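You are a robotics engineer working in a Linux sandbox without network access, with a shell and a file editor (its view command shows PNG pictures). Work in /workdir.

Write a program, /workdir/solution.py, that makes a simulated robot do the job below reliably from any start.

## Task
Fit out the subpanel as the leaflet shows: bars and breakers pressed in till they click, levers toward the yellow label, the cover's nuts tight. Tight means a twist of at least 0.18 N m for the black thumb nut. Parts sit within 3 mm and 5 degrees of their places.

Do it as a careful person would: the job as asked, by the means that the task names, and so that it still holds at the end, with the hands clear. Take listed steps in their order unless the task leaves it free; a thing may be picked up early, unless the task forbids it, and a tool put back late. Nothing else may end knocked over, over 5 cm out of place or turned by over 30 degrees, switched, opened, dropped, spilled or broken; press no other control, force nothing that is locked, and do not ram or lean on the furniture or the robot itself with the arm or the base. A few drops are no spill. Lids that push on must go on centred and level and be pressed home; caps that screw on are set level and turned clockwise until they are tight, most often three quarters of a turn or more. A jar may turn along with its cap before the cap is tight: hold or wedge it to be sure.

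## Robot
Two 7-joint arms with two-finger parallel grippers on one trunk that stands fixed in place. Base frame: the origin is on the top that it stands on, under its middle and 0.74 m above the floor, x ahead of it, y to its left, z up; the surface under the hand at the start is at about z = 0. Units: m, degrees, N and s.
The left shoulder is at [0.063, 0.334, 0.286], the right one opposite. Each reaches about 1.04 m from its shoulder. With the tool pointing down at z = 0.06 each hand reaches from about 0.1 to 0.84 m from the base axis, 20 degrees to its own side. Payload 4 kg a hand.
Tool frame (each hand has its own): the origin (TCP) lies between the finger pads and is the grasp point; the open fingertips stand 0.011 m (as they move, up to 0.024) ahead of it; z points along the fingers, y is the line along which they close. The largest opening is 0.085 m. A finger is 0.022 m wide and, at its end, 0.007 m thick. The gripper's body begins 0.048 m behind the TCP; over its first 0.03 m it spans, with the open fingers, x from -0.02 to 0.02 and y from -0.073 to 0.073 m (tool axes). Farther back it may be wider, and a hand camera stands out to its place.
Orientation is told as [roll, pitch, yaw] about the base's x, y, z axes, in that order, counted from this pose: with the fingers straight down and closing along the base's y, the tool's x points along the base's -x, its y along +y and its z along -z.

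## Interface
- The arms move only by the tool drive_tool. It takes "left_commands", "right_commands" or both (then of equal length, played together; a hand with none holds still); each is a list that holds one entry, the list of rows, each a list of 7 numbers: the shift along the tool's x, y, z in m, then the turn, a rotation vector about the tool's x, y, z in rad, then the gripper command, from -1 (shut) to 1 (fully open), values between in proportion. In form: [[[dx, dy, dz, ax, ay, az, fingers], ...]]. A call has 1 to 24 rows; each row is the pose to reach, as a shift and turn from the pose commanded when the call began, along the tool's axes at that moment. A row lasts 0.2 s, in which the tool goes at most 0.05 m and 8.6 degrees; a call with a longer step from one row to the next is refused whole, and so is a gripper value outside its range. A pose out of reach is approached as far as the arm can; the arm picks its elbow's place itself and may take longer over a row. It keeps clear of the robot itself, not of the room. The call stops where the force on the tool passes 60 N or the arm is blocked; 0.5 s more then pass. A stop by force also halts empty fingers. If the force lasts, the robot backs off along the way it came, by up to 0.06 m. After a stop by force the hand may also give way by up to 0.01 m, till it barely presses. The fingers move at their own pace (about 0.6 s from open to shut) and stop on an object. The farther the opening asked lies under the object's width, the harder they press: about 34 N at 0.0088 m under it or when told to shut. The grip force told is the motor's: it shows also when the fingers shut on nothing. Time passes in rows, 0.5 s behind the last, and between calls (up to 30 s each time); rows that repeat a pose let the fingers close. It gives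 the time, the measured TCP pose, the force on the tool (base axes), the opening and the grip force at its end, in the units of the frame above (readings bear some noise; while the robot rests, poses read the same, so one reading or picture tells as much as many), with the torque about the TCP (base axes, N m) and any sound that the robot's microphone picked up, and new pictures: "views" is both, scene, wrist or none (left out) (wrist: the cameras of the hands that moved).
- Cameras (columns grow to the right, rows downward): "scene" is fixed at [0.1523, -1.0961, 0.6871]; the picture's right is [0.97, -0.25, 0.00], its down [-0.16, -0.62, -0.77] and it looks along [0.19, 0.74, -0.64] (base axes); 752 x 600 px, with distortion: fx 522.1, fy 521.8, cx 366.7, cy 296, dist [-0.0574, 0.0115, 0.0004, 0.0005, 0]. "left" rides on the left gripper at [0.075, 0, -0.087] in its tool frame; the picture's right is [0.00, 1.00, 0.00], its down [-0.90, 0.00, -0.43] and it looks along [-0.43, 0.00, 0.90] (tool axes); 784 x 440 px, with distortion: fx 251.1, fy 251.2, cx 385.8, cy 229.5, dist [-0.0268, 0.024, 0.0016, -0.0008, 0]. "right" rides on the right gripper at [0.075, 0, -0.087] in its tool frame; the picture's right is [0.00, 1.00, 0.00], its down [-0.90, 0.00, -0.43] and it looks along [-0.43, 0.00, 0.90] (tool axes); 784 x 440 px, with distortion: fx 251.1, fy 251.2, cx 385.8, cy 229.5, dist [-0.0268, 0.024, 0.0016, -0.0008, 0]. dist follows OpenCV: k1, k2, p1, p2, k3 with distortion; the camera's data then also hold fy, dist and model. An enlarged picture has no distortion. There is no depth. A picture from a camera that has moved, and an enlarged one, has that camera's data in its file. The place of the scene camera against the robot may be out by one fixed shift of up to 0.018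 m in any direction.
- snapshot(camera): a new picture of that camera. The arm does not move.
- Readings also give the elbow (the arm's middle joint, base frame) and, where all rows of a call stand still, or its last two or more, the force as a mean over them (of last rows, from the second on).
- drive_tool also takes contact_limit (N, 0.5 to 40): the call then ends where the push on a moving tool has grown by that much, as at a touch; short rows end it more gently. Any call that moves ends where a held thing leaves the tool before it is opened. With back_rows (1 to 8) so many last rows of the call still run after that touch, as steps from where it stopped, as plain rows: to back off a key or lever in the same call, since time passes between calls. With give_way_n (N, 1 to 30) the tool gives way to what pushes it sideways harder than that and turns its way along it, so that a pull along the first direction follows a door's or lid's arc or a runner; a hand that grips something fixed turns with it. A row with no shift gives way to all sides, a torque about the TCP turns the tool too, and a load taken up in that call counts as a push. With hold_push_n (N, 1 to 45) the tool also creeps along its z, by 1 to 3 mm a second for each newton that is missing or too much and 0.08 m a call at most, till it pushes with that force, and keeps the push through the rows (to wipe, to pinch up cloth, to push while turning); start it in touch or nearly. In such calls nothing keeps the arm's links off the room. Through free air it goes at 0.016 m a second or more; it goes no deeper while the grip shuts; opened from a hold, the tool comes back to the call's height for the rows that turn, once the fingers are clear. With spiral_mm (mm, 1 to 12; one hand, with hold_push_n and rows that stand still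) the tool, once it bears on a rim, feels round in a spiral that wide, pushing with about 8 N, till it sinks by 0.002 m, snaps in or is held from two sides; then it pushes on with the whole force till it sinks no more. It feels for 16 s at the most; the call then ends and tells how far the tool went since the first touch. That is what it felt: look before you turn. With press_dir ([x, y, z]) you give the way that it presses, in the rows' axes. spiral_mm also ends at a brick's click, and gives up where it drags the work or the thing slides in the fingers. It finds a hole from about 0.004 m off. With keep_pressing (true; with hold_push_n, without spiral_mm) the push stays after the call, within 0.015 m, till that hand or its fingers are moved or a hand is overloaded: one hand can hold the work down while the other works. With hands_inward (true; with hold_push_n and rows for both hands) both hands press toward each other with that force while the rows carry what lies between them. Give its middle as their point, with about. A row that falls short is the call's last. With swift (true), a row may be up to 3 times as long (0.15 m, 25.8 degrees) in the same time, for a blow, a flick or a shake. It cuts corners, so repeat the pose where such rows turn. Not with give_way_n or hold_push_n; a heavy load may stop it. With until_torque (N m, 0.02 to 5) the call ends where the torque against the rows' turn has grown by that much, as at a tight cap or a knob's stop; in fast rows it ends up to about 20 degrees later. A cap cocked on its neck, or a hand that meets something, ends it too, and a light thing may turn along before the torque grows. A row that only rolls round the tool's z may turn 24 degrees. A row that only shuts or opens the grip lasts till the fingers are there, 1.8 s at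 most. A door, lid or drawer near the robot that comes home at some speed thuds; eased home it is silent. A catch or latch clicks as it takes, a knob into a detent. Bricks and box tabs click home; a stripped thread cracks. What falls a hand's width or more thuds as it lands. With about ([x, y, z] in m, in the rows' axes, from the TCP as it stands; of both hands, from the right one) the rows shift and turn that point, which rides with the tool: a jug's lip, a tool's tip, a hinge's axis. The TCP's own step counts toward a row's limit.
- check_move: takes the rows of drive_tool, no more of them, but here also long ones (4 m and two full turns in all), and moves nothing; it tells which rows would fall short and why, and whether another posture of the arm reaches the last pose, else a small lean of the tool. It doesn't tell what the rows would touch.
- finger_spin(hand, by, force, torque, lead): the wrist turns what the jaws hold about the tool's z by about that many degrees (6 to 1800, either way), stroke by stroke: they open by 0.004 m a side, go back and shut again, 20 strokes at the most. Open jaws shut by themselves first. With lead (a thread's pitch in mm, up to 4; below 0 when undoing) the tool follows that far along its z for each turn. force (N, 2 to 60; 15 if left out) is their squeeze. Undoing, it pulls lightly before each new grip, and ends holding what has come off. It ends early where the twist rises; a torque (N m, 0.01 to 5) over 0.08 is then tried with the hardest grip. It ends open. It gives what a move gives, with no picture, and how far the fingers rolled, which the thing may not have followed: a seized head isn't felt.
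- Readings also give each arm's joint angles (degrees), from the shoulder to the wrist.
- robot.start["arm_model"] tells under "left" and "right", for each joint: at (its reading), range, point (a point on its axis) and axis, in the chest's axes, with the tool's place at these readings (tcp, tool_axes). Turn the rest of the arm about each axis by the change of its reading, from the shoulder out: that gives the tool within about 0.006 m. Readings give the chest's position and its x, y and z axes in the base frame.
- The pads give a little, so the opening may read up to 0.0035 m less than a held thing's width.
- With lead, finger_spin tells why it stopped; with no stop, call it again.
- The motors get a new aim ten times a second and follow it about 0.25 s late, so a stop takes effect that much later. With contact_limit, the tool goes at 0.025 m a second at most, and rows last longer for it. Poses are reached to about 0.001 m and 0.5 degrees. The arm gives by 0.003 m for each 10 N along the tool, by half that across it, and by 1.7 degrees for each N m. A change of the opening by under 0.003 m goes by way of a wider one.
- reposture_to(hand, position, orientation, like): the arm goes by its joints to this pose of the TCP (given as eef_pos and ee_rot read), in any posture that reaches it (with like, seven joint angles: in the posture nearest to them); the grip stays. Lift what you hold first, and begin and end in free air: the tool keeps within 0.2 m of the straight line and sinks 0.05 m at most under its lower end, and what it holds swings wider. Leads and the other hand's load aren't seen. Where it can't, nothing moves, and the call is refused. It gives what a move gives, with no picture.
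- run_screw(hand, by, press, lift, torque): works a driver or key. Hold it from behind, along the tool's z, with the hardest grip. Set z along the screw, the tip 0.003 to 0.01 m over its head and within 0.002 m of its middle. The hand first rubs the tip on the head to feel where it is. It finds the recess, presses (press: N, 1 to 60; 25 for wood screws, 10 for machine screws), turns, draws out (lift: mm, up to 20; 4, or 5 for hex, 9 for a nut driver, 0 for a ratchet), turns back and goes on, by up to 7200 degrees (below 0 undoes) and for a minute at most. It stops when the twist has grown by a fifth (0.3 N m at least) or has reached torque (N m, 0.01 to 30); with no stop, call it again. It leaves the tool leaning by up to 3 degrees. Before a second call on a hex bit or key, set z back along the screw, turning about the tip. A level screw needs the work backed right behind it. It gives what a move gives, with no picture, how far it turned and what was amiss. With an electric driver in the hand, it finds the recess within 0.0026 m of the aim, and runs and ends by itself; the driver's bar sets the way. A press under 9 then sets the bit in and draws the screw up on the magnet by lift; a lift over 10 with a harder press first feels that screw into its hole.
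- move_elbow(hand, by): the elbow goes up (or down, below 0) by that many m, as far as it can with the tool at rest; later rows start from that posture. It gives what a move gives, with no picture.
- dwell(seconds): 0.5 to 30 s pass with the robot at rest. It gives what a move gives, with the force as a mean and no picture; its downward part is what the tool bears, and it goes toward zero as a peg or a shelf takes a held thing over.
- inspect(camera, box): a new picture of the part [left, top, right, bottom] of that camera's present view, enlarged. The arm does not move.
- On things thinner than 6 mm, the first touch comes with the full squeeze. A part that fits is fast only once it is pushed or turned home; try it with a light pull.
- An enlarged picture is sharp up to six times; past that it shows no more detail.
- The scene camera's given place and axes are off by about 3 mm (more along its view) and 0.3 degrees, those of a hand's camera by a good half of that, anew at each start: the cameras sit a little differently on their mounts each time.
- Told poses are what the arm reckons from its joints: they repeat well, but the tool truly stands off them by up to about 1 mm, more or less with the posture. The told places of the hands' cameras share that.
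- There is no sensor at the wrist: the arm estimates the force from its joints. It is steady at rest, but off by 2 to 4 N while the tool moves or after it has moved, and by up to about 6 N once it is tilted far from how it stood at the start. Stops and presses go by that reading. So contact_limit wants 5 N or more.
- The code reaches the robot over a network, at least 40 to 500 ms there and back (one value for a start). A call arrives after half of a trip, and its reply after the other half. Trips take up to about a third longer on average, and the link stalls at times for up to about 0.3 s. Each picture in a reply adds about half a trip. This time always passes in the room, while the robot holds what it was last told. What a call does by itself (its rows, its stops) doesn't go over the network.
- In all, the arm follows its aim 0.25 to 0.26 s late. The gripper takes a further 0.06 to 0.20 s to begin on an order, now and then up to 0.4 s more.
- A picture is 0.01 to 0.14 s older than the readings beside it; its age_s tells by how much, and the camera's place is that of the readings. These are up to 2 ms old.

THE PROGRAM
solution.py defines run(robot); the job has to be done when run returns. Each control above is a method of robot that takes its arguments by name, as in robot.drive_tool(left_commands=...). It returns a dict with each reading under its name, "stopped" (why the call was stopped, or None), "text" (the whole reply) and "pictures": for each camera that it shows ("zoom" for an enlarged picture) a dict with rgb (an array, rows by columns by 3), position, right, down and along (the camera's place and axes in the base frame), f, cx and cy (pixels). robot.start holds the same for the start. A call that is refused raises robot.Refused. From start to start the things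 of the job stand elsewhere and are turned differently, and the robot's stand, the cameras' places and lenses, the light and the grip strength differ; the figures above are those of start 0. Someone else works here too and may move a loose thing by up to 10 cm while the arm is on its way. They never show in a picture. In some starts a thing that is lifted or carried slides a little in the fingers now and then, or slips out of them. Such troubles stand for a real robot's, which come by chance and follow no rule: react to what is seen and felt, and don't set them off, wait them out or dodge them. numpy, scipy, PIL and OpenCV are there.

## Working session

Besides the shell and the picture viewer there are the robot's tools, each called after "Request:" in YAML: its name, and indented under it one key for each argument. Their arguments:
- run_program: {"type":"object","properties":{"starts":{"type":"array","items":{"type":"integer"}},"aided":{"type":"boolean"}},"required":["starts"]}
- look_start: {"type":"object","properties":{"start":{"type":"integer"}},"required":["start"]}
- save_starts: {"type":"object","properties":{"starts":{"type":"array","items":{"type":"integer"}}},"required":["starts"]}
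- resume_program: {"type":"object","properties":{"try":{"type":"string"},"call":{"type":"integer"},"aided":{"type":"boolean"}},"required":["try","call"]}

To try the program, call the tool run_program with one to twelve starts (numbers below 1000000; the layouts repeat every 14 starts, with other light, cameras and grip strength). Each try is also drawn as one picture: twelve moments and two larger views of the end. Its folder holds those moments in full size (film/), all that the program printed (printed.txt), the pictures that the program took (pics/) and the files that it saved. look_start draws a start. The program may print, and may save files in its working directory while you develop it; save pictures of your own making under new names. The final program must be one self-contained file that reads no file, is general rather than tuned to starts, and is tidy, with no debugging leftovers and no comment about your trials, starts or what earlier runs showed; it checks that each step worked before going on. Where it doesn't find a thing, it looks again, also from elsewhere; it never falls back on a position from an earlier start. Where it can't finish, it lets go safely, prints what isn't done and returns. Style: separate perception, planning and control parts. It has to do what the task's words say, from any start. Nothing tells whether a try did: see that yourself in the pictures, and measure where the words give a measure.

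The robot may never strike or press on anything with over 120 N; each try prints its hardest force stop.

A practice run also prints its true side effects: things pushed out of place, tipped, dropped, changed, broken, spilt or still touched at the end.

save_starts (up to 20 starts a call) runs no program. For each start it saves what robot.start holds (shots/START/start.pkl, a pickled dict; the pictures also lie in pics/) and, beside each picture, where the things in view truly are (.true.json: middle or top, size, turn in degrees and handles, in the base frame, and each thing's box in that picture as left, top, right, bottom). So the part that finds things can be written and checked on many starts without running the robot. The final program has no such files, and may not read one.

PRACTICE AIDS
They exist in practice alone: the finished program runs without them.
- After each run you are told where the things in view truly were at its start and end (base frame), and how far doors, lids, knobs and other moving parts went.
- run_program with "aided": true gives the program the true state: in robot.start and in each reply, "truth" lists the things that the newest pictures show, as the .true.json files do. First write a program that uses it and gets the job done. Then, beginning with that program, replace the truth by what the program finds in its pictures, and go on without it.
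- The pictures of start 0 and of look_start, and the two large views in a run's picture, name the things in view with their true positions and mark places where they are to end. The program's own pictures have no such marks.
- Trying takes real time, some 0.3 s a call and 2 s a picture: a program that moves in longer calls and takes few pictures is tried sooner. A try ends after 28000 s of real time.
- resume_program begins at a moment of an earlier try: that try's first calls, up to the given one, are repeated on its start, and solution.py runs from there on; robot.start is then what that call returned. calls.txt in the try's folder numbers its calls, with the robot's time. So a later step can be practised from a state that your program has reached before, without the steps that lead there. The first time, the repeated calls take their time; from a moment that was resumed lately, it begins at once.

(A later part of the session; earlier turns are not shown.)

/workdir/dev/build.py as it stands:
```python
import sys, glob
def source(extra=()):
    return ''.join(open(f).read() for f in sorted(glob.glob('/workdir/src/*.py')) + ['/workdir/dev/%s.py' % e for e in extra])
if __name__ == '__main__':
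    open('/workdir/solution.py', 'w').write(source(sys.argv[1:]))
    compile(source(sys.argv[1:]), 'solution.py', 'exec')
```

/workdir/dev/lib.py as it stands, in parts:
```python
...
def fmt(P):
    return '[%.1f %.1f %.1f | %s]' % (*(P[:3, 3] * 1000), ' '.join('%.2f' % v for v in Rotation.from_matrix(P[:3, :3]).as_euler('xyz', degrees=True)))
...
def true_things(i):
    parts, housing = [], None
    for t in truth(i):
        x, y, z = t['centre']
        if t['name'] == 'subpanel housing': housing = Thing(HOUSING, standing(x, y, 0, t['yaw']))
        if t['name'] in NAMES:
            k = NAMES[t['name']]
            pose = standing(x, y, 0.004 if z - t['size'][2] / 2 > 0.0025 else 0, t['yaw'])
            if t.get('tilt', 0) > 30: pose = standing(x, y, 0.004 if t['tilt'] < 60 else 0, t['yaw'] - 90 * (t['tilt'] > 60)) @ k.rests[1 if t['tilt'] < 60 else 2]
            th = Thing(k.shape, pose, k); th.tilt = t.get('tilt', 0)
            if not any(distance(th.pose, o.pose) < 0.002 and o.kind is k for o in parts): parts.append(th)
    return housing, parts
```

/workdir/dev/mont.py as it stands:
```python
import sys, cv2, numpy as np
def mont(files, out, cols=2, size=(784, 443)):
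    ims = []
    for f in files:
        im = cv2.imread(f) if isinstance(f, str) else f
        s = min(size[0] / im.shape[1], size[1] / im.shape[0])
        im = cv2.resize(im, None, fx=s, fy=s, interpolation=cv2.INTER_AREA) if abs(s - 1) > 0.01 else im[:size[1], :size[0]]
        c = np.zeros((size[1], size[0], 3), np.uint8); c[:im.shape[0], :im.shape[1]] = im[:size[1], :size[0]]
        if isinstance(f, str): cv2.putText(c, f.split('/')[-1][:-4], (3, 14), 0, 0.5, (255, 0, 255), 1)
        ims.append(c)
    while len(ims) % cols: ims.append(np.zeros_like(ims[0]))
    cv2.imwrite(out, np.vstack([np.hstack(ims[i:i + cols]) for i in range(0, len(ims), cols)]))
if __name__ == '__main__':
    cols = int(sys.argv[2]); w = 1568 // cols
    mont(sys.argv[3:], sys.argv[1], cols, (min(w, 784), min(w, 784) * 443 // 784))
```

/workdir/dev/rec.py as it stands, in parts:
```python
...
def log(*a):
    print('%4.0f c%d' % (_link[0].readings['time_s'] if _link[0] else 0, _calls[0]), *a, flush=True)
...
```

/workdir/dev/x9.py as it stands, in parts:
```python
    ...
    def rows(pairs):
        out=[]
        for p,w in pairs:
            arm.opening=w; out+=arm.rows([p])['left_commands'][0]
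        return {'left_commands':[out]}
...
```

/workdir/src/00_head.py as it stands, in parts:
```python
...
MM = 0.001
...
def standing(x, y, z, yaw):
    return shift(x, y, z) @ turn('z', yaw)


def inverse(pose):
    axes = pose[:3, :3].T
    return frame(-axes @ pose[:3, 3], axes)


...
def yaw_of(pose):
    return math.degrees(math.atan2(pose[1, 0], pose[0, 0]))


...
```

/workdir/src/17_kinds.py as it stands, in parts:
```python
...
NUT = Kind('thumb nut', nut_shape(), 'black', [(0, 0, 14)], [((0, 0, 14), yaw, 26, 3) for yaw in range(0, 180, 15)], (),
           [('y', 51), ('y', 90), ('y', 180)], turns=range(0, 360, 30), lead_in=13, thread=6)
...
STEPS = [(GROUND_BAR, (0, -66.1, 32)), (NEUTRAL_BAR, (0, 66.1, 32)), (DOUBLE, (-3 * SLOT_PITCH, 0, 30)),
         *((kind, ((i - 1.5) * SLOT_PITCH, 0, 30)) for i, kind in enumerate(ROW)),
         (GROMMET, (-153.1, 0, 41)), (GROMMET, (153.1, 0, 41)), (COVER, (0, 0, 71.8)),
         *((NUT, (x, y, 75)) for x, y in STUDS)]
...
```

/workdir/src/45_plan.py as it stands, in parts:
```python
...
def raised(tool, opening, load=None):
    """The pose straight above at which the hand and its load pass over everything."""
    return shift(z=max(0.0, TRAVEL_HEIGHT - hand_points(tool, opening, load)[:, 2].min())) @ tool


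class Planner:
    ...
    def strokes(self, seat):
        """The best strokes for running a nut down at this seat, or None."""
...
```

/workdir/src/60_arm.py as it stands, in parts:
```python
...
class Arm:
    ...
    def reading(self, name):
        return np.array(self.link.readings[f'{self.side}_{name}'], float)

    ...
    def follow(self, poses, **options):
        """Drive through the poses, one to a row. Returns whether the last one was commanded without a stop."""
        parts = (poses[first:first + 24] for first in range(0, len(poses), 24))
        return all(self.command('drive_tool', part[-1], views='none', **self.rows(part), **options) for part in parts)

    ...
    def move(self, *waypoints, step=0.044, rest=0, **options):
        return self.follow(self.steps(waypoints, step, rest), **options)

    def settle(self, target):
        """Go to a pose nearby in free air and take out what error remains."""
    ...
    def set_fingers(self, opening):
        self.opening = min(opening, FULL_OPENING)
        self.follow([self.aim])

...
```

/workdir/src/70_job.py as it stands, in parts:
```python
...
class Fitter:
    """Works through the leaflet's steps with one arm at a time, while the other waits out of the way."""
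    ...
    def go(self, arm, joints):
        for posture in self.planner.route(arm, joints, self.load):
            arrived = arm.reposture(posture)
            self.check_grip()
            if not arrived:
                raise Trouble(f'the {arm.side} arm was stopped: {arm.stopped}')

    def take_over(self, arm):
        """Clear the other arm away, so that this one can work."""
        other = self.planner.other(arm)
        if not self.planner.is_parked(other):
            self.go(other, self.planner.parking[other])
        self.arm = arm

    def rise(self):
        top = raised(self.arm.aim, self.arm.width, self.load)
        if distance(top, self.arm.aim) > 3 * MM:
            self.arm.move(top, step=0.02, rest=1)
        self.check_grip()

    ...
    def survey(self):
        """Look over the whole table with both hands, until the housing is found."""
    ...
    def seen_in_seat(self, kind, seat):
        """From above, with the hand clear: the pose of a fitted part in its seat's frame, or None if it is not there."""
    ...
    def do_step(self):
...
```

View /tmp/a.png

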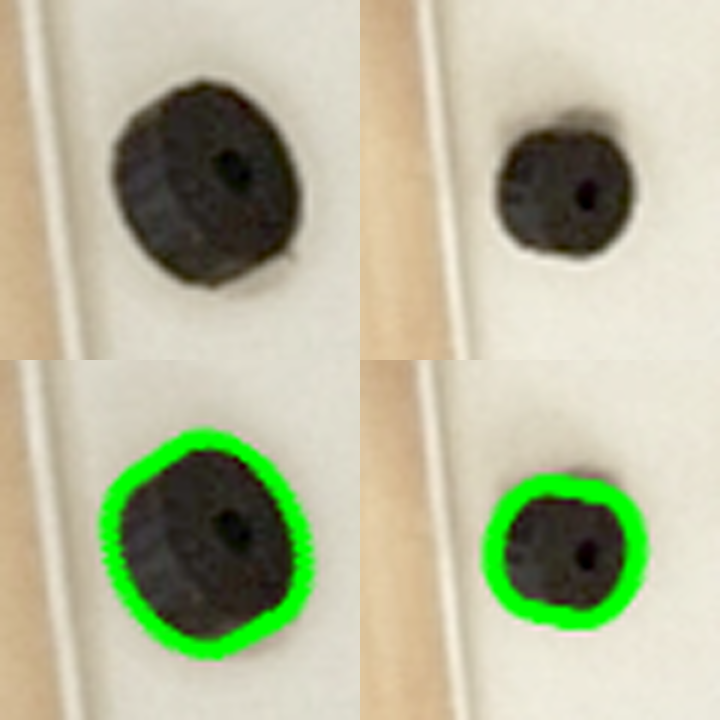

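```bash
cd /workdir; sed -i "s/t\['yaw'\] - 90 \* (t\['tilt'\] > 60))/t['yaw'] - 90 if t['tilt'] > 60 else 19)/" dev/lib.py; cat > dev/x11.py <<'E'

def jl(arm): return '%s %s F%s T%s w%.1f g%.0f el %s' % (fmt(arm.pose), np.degrees(arm.joints).round(), arm.reading('force'), arm.reading('ft_torque'), arm.width/MM, arm.reading('finger_force'), arm.reading('elbow').round(2))
def tighten(self, seat):
    housing = self.table.housing
    self.rise()
    s = self.planner.strokes(seat); arm = s.arm
    log('strokes', s.arm.side, s.hold.lean, s.first, s.arc, s.cost)
    self.take_over(arm); self.go(arm, s.joints)
    seen = self.seen_in_seat(NUT, seat); height = seen[2, 3]
    def at(deg): return housing.pose @ seat @ standing(0, 0, height, s.first - deg) @ inverse(s.hold.pose)
    arm.set_fingers(0.038)
    arm.settle(raised(at(0), 0.038))
    arm.move(at(0), step=5*MM, rest=1, contact_limit=8); arm.settle(at(0)); log(jl(arm))
    step = 7.5 if s.hold.lean else 22.5
    angles = np.linspace(0, s.arc, 1 + math.ceil(s.arc / step))
    r = arm.link.robot.check_move(**arm.rows([at(a) for a in angles])); print({k: v for k, v in r.items() if not k.startswith(('left', 'right', 'chest'))})
    for k in range(40):
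        arm.opening = 0.020
        ok = arm.follow([at(a) for a in angles], until_torque=0.3); log(k, 'fwd', jl(arm))
        if not ok:
            print(arm.link.readings['text'][:300])
            arm.follow([arm.aim]*3); t1 = arm.reading('ft_torque'); log('held', jl(arm))
            arm.set_fingers(0.034); log('open', jl(arm), 'dT', t1 - arm.reading('ft_torque'))
            now = (s.first - yaw_of(inverse(housing.pose @ seat) @ arm.pose @ s.hold.pose) + 30) % 360 - 30
            arm.move(*[at(a) for a in angles[::-1] if a <= now or a == 0])
            if abs((t1 - arm.reading('ft_torque'))[2]) > 0.15 and k > 12 * 180 / s.arc * 0.7: break
            continue
        height = max(0, height - s.arc / 360 * MM)
        arm.opening = 0.034
        arm.follow([at(a) for a in angles[::-1]])
    log('MARK')
    arm.set_fingers(0.020); log('shut', jl(arm))
    for a in range(4, 44, 4):
        arm.follow([at(a)]*3); log(a, jl(arm))
    arm.set_fingers(0.034); log('open', jl(arm))
    self.seen_in_seat(NUT, seat)
Fitter.tighten = tighten
def run(robot):
    f = Fitter(robot)
    f.survey()
    f.steps = [STEPS[11], STEPS[13]]
    f.do_step(); f.do_step()
E
python3 dev/build.py rec x11
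```

```text
(no output)
```

Request:
run_program:
  starts: [4]

```text
start 4: the program ran to its end; ended at 424 s after 186 calls; force stops 0; side effects: none; picture: runs/021_start4/film.png
truly, at the start (base frame, m): subpanel housing middle [0.297, -0.243, 0.044], turned 178.0 degrees; cable grommet middle [0.088, 0.218, 0.015], turned 24.0 degrees; cable grommet middle [0.219, 0.214, 0.019], turned -42.0 degrees; subpanel cover middle [0.294, -0.594, 0.015], turned 9.0 degrees; green double breaker middle [0.265, 0.335, 0.033], turned -176.0 degrees; red breaker middle [0.348, 0.315, 0.033], turned 72.0 degrees; yellow breaker middle [0.113, -0.047, 0.033], turned 32.0 degrees; blue breaker middle [0.451, 0.082, 0.037], turned 35.0 degrees; red breaker middle [0.3, 0.133, 0.037], turned 29.0 degrees; blue breaker middle [0.116, 0.108, 0.033], turned 172.0 degrees; yellow breaker middle [0.425, 0.217, 0.037], turned -59.0 degrees; white neutral bar middle [0.269, -0.397, 0.012], turned -170.0 degrees; green ground bar middle [0.307, 0.045, 0.016], turned 180.0 degrees; black thumb nut middle [0.178, 0.124, 0.015], turned -86.0 degrees; black thumb nut middle [0.487, -0.021, 0.011], turned -38.0 degrees; brown cover tray middle [0.294, -0.594, 0.007], turned -81.0 degrees
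truly, at the end (base frame, m): subpanel housing middle [0.296, -0.242, 0.044], turned 178.0 degrees; cable grommet middle [0.088, 0.218, 0.015], turned 24.0 degrees; cable grommet middle [0.219, 0.214, 0.019], turned -42.0 degrees; subpanel cover middle [0.296, -0.241, 0.083], turned -2.0 degrees; green double breaker middle [0.265, 0.335, 0.033], turned -176.0 degrees; red breaker middle [0.348, 0.315, 0.033], turned 72.0 degrees; yellow breaker middle [0.113, -0.047, 0.033], turned 32.0 degrees; blue breaker middle [0.451, 0.082, 0.037], turned 35.0 degrees; red breaker middle [0.3, 0.133, 0.037], turned 29.0 degrees; blue breaker middle [0.116, 0.108, 0.033], turned 172.0 degrees; yellow breaker middle [0.425, 0.217, 0.037], turned -59.0 degrees; white neutral bar middle [0.269, -0.397, 0.012], turned -170.0 degrees; green ground bar middle [0.307, 0.045, 0.016], turned 180.0 degrees; black thumb nut middle [0.178, 0.124, 0.015], turned -86.0 degrees; black thumb nut middle [0.159, -0.311, 0.085], turned -60.0 degrees; brown cover tray middle [0.294, -0.594, 0.007], turned -81.0 degrees
.2, 67.5, -8.7, 54.7, -115.4]
left_elbow: [0.176, 0.0248, 0
 406 c169 held [163.9 -305.8 106.4 | -179.6 15.4 45.1] [  70.   51.   -8.   67.   -9.   55. -115.] F[-1.   0.2 -0.6] T[-0.17 -0.03  0.18] w26.1 g22 el [0.18 0.02 0.55]
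 408 c170 open [164.6 -305.4 106.5 | -179.5 15.3 45.2] [  70.   51.   -8.   67.   -9.   55. -115.] F[-1.3  0.1  0.8] T[ 0.24 -0.19  0.05] w34.5 g0 el [0.18 0.02 0.55] dT [-0.41  0.16  0.13]
 408 c171 MARK
 410 c172 shut [162.7 -305.1 106.6 | 179.9 14.9 58.2] [  74.   48.   -3.   72.  -11.   50. -128.] F[ 0.   0.2 -1.2] T[ 0.06 -0.01 -0.19] w26.7 g26 el [0.15 0.03 0.56]
 411 c173 4 [162.8 -305.6 106.6 | 179.8 14.9 54.3] [  73.   49.   -5.   71.  -10.   51. -124.] F[ 0.6  0.5 -0.8] T[ 0.12  0.38 -0.13] w26.4 g20 el [0.16 0.03 0.56]
 412 c174 8 [163.2 -305.4 106.8 | 179.9 14.7 50.4] [  72.   50.   -6.   70.   -9.   52. -121.] F[-0.3  3.8 -1.2] T[0.11 0.01 0.1 ] w25.5 g19 el [0.16 0.03 0.56]
 413 c175 12 [163.1 -306.2 106.5 | 180.0 14.9 46.7] [  71.   50.   -7.   68.   -9.   54. -117.] F[ 0.6  0.9 -1.3] T[0.12 0.14 0.18] w26.1 g19 el [0.17 0.02 0.55]
 415 c176 16 [163.1 -307.0 106.5 | -179.9 14.9 42.4] [  70.   51.   -8.   66.   -8.   56. -113.] F[-1.5 -0.4 -1.4] T[0.21 0.05 0.11] w26.4 g20 el [0.18 0.02 0.55]
 416 c177 20 [163.7 -306.7 106.8 | -179.9 15.0 38.8] [  70.   52.   -9.   65.   -8.   58. -110.] F[-0.9  0.9 -1.2] T[-0.1   0.08  0.26] w26.7 g21 el [0.18 0.02 0.55]
 417 c178 24 [164.1 -307.0 106.8 | -179.9 15.0 34.3] [  69.   53.  -10.   63.   -7.   60. -106.] F[-1.  -0.8 -0.4] T[ 0.09 -0.13  0.26] w26.7 g22 el [0.18 0.02 0.54]
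 418 c179 28 [164.6 -307.4 106.7 | -179.9 15.0 30.5] [  69.   54.  -11.   61.   -6.   61. -103.] F[-1.4 -2.1 -1.6] T[ 0.26 -0.08  0.29] w26.7 g21 el [0.19 0.02 0.54]
 419 c180 32 [164.8 -307.7 106.7 | -179.9 15.0 26.5] [ 68.  55. -12.  60.  -5.  63. -99.] F[-0.4  1.6  1.5] T[-0.09 -0.18  0.17] w26.7 g22 el [0.19 0.01 0.53]
 420 c181 36 [165.1 -308.0 106.6 | 180.0 14.8 22.4] [ 68.  56. -13.  58.  -4.  65. -96.] F[0.5 0.7 0.8] T[ 0.05 -0.21  0.  ] w26.7 g22 el [0.19 0.01 0.52]
 421 c182 40 [164.8 -308.6 107.0 | -179.9 15.0 18.5] [ 68.  57. -14.  56.  -4.  68. -92.] F[-1.8 -1.  -2. ] T[ 0.11 -0.22  0.09] w26.4 g20 el [0.2  0.01 0.52]
 422 c183 open [164.3 -308.4 106.6 | -179.9 15.0 18.4] [ 68.  57. -14.  56.  -4.  67. -92.] F[-0.9  0.7 -2.9] T[ 0.12  0.06 -0.01] w33.6 g0 el [0.2  0.01 0.52]
 424 c185    housing p23 [0.2 -0.3 -0.0 | -0.0 0.0 -0.2] 0.55 
 424 c185    in seat p23 [0.0 -0.0 0.3 | 0.0 -0.0 0.0]
```

```bash
cd /workdir; grep -v -E "^(left_|right_|time_s|chest)" runs/021_start4/printed.txt | sed -n '17,200p' | cut -c1-200 | sed 's/stopped in row/row/; s/(left hand): //; s/  */ /g'
```

```text
 white bar [270.6 -398.8 -0.6 | -0.0 -0.0 9.7] 0.94 (9.2s)
 41 c23 == cover ('right', '[294.8 -594.8 0.2 | -0.0 -0.0 8.9]', 'seat', 'hold 0 cost 39') 
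 78 c34 calib p9 [296.3 -243.0 -3.6 | 0.2 -0.0 178.0] 0.94 fix [ 1.1 -0.3 0.4] [-0.08 0.08 0.2 ] 
 78 c34 label 0.98 
 78 c34 == cover ('right', '[294.8 -594.8 0.2 | -0.0 -0.0 8.9]', 'seat', 'hold 0 cost 13') 
 84 c38 resting p10 [293.2 -593.8 0.2 | -0.1 0.0 8.7] d [-1.4 1.2 -0.1 | -0.0 0.0 -0.2] 0.74 
 92 c41 resting p11 [293.3 -593.9 0.1 | -0.1 0.0 8.7] d [0.1 -0.0 -0.1 | -0.1 0.0 -0.0] 0.82 
 102 c47 picked w 11.9 (11.0) off [0.0 0.0 0.5 | 0.0 0.0 0.0] (1.1s)
 108 c51 held p12 [0.0 0.6 0.0 | 0.2 -0.2 0.2] 0.88 
 108 c51 housing p12 [-0.4 0.5 -0.0 | 0.0 0.0 -0.1] 0.60 
 114 c56 held p13 [-0.0 0.1 0.1 | 0.1 -0.1 0.0] 0.81 
 114 c56 housing p13 [0.2 -0.0 0.2 | 0.0 0.0 0.0] 0.66 
 122 c60 drive_tool 8 stopped: row 19 (right hand): the force on the tool changed by as mu | heard: None | F [0.4, -0.4, -0.5] z 99.3 w 11.9 
 123 c61 drive_tool 16 stopped: row 6 (right hand): the force on the tool changed by as muc | heard: None | F [1.3, -0.1, -1.4] z 99.2 w 11.9 
 123 c61 press True at [0.0 0.1 0.3 | -0.3 -0.0 -0.2] 
 126 c64 housing p14 [-0.0 -0.3 -0.1 | -0.0 0.0 0.0] 0.78 
 126 c64 in seat p14 [-0.3 0.8 0.0 | 0.2 0.3 0.0] 
 126 c64 == thumb nut ('left', '[485.6 -24.5 1.5 | 0.0 -0.0 -5.4]', 'seat', 'hold 3 cost 39') (2.0s)
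 155 c76 calib p17 [296.6 -241.4 -3.5 | 0.2 -0.0 178.1] 0.79 fix [ 0.9 -1.4 4.9] [-0.14 -0.07 0. ] 
 155 c76 == thumb nut ('left', '[485.6 -24.5 1.5 | 0.0 -0.0 -5.4]', 'seat', 'hold 3 cost 11') (1.5s)
 161 c79 resting p18 [487.6 -21.4 0.7 | 0.0 0.0 -10.8] d [1.7 3.3 -0.8 | 0.0 0.0 -5.4] 0.84 
 168 c82 resting p19 [485.8 -20.4 -3.0 | 0.0 -0.0 -16.2] d [-1.9 0.6 -3.8 | -0.0 -0.0 -5.4] 0.89 
 177 c88 picked w 26.4 (26.0) off [0.6 0.0 -0.6 | 0.0 0.0 0.0] 
 182 c91 held p20 [0.0 0.1 0.1 | -0.0 0.2 0.0] 0.86 
 182 c91 housing p20 [1.0 0.0 -0.5 | 0.0 -0.0 0.1] 0.76 
 188 c96 held p21 [-0.4 -0.3 0.0 | 0.1 -0.0 -0.0] 0.86 
 188 c96 housing p21 [0.4 -0.1 -0.1 | 0.0 -0.0 -0.1] 0.63 
 193 c100 drive_tool 8 stopped: row 9 the force on the tool changed by as much | heard: None | F [-0.9, -1.3, -0.8] z 111.6 w 26.1 
 195 c101 press True at [0.6 -0.9 6.4 | -0.3 -0.1 -0.2] 
 198 c103 strokes left 15 -120 90 191.36861206179913
 204 c105 housing p22 [-1.5 1.3 0.0 | 0.0 0.0 -0.2] 0.50 
 204 c105 in seat p22 [0.0 -0.0 7.2 | 0.0 0.0 -0.0] 
 214 c113 [161.4 -305.5 113.1 | -179.8 15.0 58.2] [ 76. 48. 0. 72. -14. 51. -126.] F[-2.1 0.1 -0.7] T[ 0.07 -0.16 0. ] w38.0 g0 el [0.14 0.03 0.57]
{'stopped': None, 'text': 'every row is in reach', 'every row is in reach': '', 'pictures': {}}
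 217 c114 0 fwd [165.2 -314.4 112.4 | 179.9 14.6 -31.8] [ 73. 70. -15. 25. 3. 96. -48.] F[ 0.6 -3.1 -0.6] T[ 0.01 -0.02 -0.11] w25.5 g19 el [ 0.18 -0.04 0.43]
 225 c116 1 fwd [163.9 -313.2 112.2 | 180.0 14.8 -32.1] [ 73. 70. -15. 25. 3. 96. -47.] F[1.3 1.1 0.8] T[ 0.11 -0.12 -0.2 ] w26.7 g26 el [ 0.18 -0.05 0.43]
 232 c118 2 fwd [163.5 -313.2 112.5 | -179.9 14.8 -32.0] [ 73. 70. -16. 25. 4. 96. -48.] F[ 1.3 -0.3 -1.3] T[ 0.48 -0.21 -0.05] w25.5 g20 el [ 0.18 -0.05 0.43]
 239 c120 3 fwd [163.0 -312.9 111.8 | 180.0 15.1 -31.9] [ 73. 70. -16. 25. 4. 96. -48.] F[ 0. 3.1 -0.6] T[-0.04 -0.01 -0.1 ] w26.7 g26 el [ 0.18 -0.05 0.43]
 246 c122 4 fwd [163.4 -313.0 111.7 | 180.0 15.1 -31.9] [ 73. 70. -17. 25. 5. 96. -48.] F[-0.5 3.7 -1.4] T[ 0.04 -0.2 -0.12] w25.5 g20 el [ 0.18 -0.05 0.43]
 253 c124 5 fwd [163.0 -312.8 111.3 | -179.9 15.1 -31.8] [ 73. 70. -17. 25. 5. 96. -48.] F[ 0.2 1.8 -1.8] T[ 0.19 -0.12 -0.11] w26.7 g27 el [ 0.18 -0.05 0.43]
 260 c126 6 fwd [163.4 -313.2 111.1 | 180.0 15.2 -32.3] [ 73. 70. -18. 24. 6. 96. -48.] F[-0.4 2.2 -0.3] T[ 0.36 -0.42 0.06] w25.5 g20 el [ 0.18 -0.05 0.43]
 267 c128 7 fwd [163.1 -313.0 110.9 | 180.0 14.9 -31.9] [ 72. 70. -19. 25. 6. 96. -49.] F[ 1.6 1.5 -1.5] T[ 0.31 0.03 -0.1 ] w26.7 g27 el [ 0.18 -0.04 0.43]
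 274 c130 8 fwd [163.0 -313.0 110.2 | -179.9 15.1 -31.9] [ 72. 70. -19. 25. 7. 96. -49.] F[-0.2 2.8 -0.6] T[ 0.36 -0.02 0.1 ] w25.5 g20 el [ 0.18 -0.05 0.43]
 281 c132 9 fwd [163.3 -313.1 110.3 | 180.0 14.9 -31.9] [ 72. 70. -20. 26. 7. 96. -49.] F[ 1.1 1.2 -0.8] T[ 0.11 -0.11 -0.07] w26.7 g26 el [ 0.19 -0.05 0.43]
 288 c134 10 fwd [162.7 -312.7 109.3 | -179.9 14.9 -32.0] [ 72. 70. -22. 26. 9. 96. -49.] F[-2.3 3.8 -1.3] T[ 0. -0.38 -0.28] w25.5 g20 el [ 0.19 -0.04 0.43]
 296 c136 11 fwd [162.4 -312.2 109.9 | 180.0 14.9 -32.0] [ 72. 70. -21. 26. 9. 96. -49.] F[ 0.4 5.9 -0.2] T[-0.09 0.06 -0.18] w26.7 g26 el [ 0.19 -0.04 0.43]
 302 c138 12 fwd [162.4 -312.4 109.0 | 179.9 14.8 -32.1] [ 72. 70. -23. 26. 10. 95. -50.] F[ 0.3 2.9 -0.4] T[ 0.13 0. -0.13] w25.5 g20 el [ 0.19 -0.04 0.43]
 310 c140 13 fwd [162.6 -312.8 109.3 | -179.8 15.2 -31.9] [ 72. 71. -23. 25. 10. 96. -49.] F[-1. 4.4 -0.7] T[ 0.11 -0.1 -0.27] w26.7 g26 el [ 0.19 -0.04 0.43]
 317 c142 14 fwd [162.4 -312.4 108.6 | -179.9 15.2 -32.0] [ 72. 71. -22. 25. 10. 96. -49.] F[ 0.4 1.3 -0.6] T[ 0.59 -0.39 -0.07] w25.5 g20 el [ 0.19 -0.05 0.43]
 324 c144 15 fwd [162.5 -312.6 109.4 | -179.9 15.1 -31.8] [ 72. 71. -22. 25. 10. 96. -50.] F[1.8 3.1 2. ] T[ 0.22 0.27 -0.02] w26.7 g26 el [ 0.19 -0.05 0.43]
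 331 c146 16 fwd [162.6 -312.8 107.9 | -179.9 15.2 -32.1] [ 72. 71. -22. 25. 9. 96. -49.] F[ 0.4 5.8 -0.9] T[ 0.1 -0.24 -0.14] w25.5 g20 el [ 0.19 -0.04 0.43]
 338 c148 17 fwd [162.7 -312.8 108.1 | -179.9 15.2 -32.0] [ 72. 71. -21. 25. 9. 96. -49.] F[ 0.9 4.4 -0.2] T[-0.04 -0.08 -0.14] w26.7 g26 el [ 0.19 -0.05 0.43]
 346 c150 18 fwd [162.2 -312.5 107.7 | 180.0 15.0 -32.0] [ 72. 70. -21. 26. 8. 95. -49.] F[ 0.8 5.4 -1.5] T[ 0.2 -0.02 -0.03] w25.5 g20 el [ 0.19 -0.04 0.43]
 354 c152 19 fwd [161.4 -311.8 107.7 | -179.8 15.4 -32.0] [ 72. 71. -21. 25. 8. 96. -49.] F[ 0.5 5.7 -1.2] T[ 0.08 0.18 -0.14] w26.7 g27 el [ 0.19 -0.05 0.43]
 361 c154 20 fwd [161.6 -311.9 107.5 | -179.9 15.3 -32.0] [ 72. 71. -20. 25. 8. 96. -49.] F[-0.7 5.9 0.4] T[ 0.23 -0.08 -0.24] w25.5 g20 el [ 0.19 -0.04 0.43]
 368 c156 21 fwd [161.7 -311.9 107.2 | -179.8 15.1 -32.2] [ 72. 70. -20. 26. 8. 96. -49.] F[ 2.5 3.5 -1. ] T[ 0.51 0.13 -0.08] w26.7 g26 el [ 0.19 -0.05 0.43]
 376 c158 22 fwd [161.6 -311.9 106.7 | 180.0 15.1 -32.1] [ 72. 70. -20. 26. 8. 95. -49.] F[ 0.9 7. -0.6] T[0.09 0.09 0.01] w25.5 g20 el [ 0.19 -0.04 0.43]
 384 c160 23 fwd [161.3 -311.9 107.0 | 180.0 15.3 -31.9] [ 72. 70. -20. 26. 8. 95. -49.] F[-0.9 6.1 3. ] T[ 0.09 -0.24 -0.19] w26.7 g27 el [ 0.19 -0.04 0.43]
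 392 c162 24 fwd [161.8 -311.9 106.4 | -179.6 15.0 -31.7] [ 72. 70. -20. 26. 8. 95. -49.] F[ 0.2 4.5 -0.4] T[ 0.54 -0.13 0.19] w26.7 g22 el [ 0.19 -0.05 0.43]
 399 c164 drive_tool stopped: row 9 the torque grew by the amount asked; the | heard: None | F [-1.5, -1.5, 0.4] z 106.0 w 26.1 
 399 c164 25 fwd [159.9 -310.2 106.0 | 179.9 15.2 8.8] [ 68. 59. -17. 51. -1. 72. -85.] F[-1.5 -1.5 0.4] T[ 0.22 -0.08 -0.13] w26.1 g20 el [ 0.2 -0. 0.5]
 400 c165 held [159.9 -310.3 106.0 | 180.0 15.2 9.0] [ 68. 59. -17. 51. -1. 72. -85.] F[-3.8 -1.2 1.6] T[ 0.3 -0.2 -0.07] w26.1 g19 el [ 0.2 -0. 0.5]
 401 c166 open [161.3 -310.1 106.0 | 179.9 15.3 9.0] [ 68. 59. -17. 51. -1. 72. -85.] F[-0.6 0.2 -1.4] T[ 0.15 0.13 -0.13] w34.5 g0 el [ 0.2 -0. 0.5] dT [ 0.15 -0.33 0.06]
 405 c168 drive_tool stopped: row 5 the torque grew by the amount asked; the | heard: None | F [-1.3, 0.7, -1.6] z 106.4 w 26.1 
 405 c168 26 fwd [163.9 -305.8 106.4 | -179.6 15.4 45.0] [ 70. 51. -8. 68. -9. 55. -115.] F[-1.3 0.7 -1.6] T[-0.09 -0.12 0.12] w26.1 g22 el [0.18 0.02 0.55]
 406 c169 held [163.9 -305.8 106.4 | -179.6 15.4 45.1] [ 70. 51. -8. 67. -9. 55. -115.] F[-1. 0.2 -0.6] T[-0.17 -0.03 0.18] w26.1 g22 el [0.18 0.02 0.55]
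 408 c170 open [164.6 -305.4 106.5 | -179.5 15.3 45.2] [ 70. 51. -8. 67. -9. 55. -115.] F[-1.3 0.1 0.8] T[ 0.24 -0.19 0.05] w34.5 g0 el [0.18 0.02 0.55] dT [-0.41 0.16 0.13]
 408 c171 MARK
 410 c172 shut [162.7 -305.1 106.6 | 179.9 14.9 58.2] [ 74. 48. -3. 72. -11. 50. -128.] F[ 0. 0.2 -1.2] T[ 0.06 -0.01 -0.19] w26.7 g26 el [0.15 0.03 0.56]
 411 c173 4 [162.8 -305.6 106.6 | 179.8 14.9 54.3] [ 73. 49. -5. 71. -10. 51. -124.] F[ 0.6 0.5 -0.8] T[ 0.12 0.38 -0.13] w26.4 g20 el [0.16 0.03 0.56]
 412 c174 8 [163.2 -305.4 106.8 | 179.9 14.7 50.4] [ 72. 50. -6. 70. -9. 52. -121.] F[-0.3 3.8 -1.2] T[0.11 0.01 0.1 ] w25.5 g19 el [0.16 0.03 0.56]
 413 c175 12 [163.1 -306.2 106.5 | 180.0 14.9 46.7] [ 71. 50. -7. 68. -9. 54. -117.] F[ 0.6 0.9 -1.3] T[0.12 0.14 0.18] w26.1 g19 el [0.17 0.02 0.55]
 415 c176 16 [163.1 -307.0 106.5 | -179.9 14.9 42.4] [ 70. 51. -8. 66. -8. 56. -113.] F[-1.5 -0.4 -1.4] T[0.21 0.05 0.11] w26.4 g20 el [0.18 0.02 0.55]
 416 c177 20 [163.7 -306.7 106.8 | -179.9 15.0 38.8] [ 70. 52. -9. 65. -8. 58. -110.] F[-0.9 0.9 -1.2] T[-0.1 0.08 0.26] w26.7 g21 el [0.18 0.02 0.55]
 417 c178 24 [164.1 -307.0 106.8 | -179.9 15.0 34.3] [ 69. 53. -10. 63. -7. 60. -106.] F[-1. -0.8 -0.4] T[ 0.09 -0.13 0.26] w26.7 g22 el [0.18 0.02 0.54]
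 418 c179 28 [164.6 -307.4 106.7 | -179.9 15.0 30.5] [ 69. 54. -11. 61. -6. 61. -103.] F[-1.4 -2.1 -1.6] T[ 0.26 -0.08 0.29] w26.7 g21 el [0.19 0.02 0.54]
 419 c180 32 [164.8 -307.7 106.7 | -179.9 15.0 26.5] [ 68. 55. -12. 60. -5. 63. -99.] F[-0.4 1.6 1.5] T[-0.09 -0.18 0.17] w26.7 g22 el [0.19 0.01 0.53]
 420 c181 36 [165.1 -308.0 106.6 | 180.0 14.8 22.4] [ 68. 56. -13. 58. -4. 65. -96.] F[0.5 0.7 0.8] T[ 0.05 -0.21 0. ] w26.7 g22 el [0.19 0.01 0.52]
 421 c182 40 [164.8 -308.6 107.0 | -179.9 15.0 18.5] [ 68. 57. -14. 56. -4. 68. -92.] F[-1.8 -1. -2. ] T[ 0.11 -0.22 0.09] w26.4 g20 el [0.2 0.01 0.52]
 422 c183 open [164.3 -308.4 106.6 | -179.9 15.0 18.4] [ 68. 57. -14. 56. -4. 67. -92.] F[-0.9 0.7 -2.9] T[ 0.12 0.06 -0.01] w33.6 g0 el [0.2 0.01 0.52]
 424 c185 housing p23 [0.2 -0.3 -0.0 | -0.0 0.0 -0.2] 0.55 
 424 c185 in seat p23 [0.0 -0.0 0.3 | 0.0 -0.0 0.0] 
```

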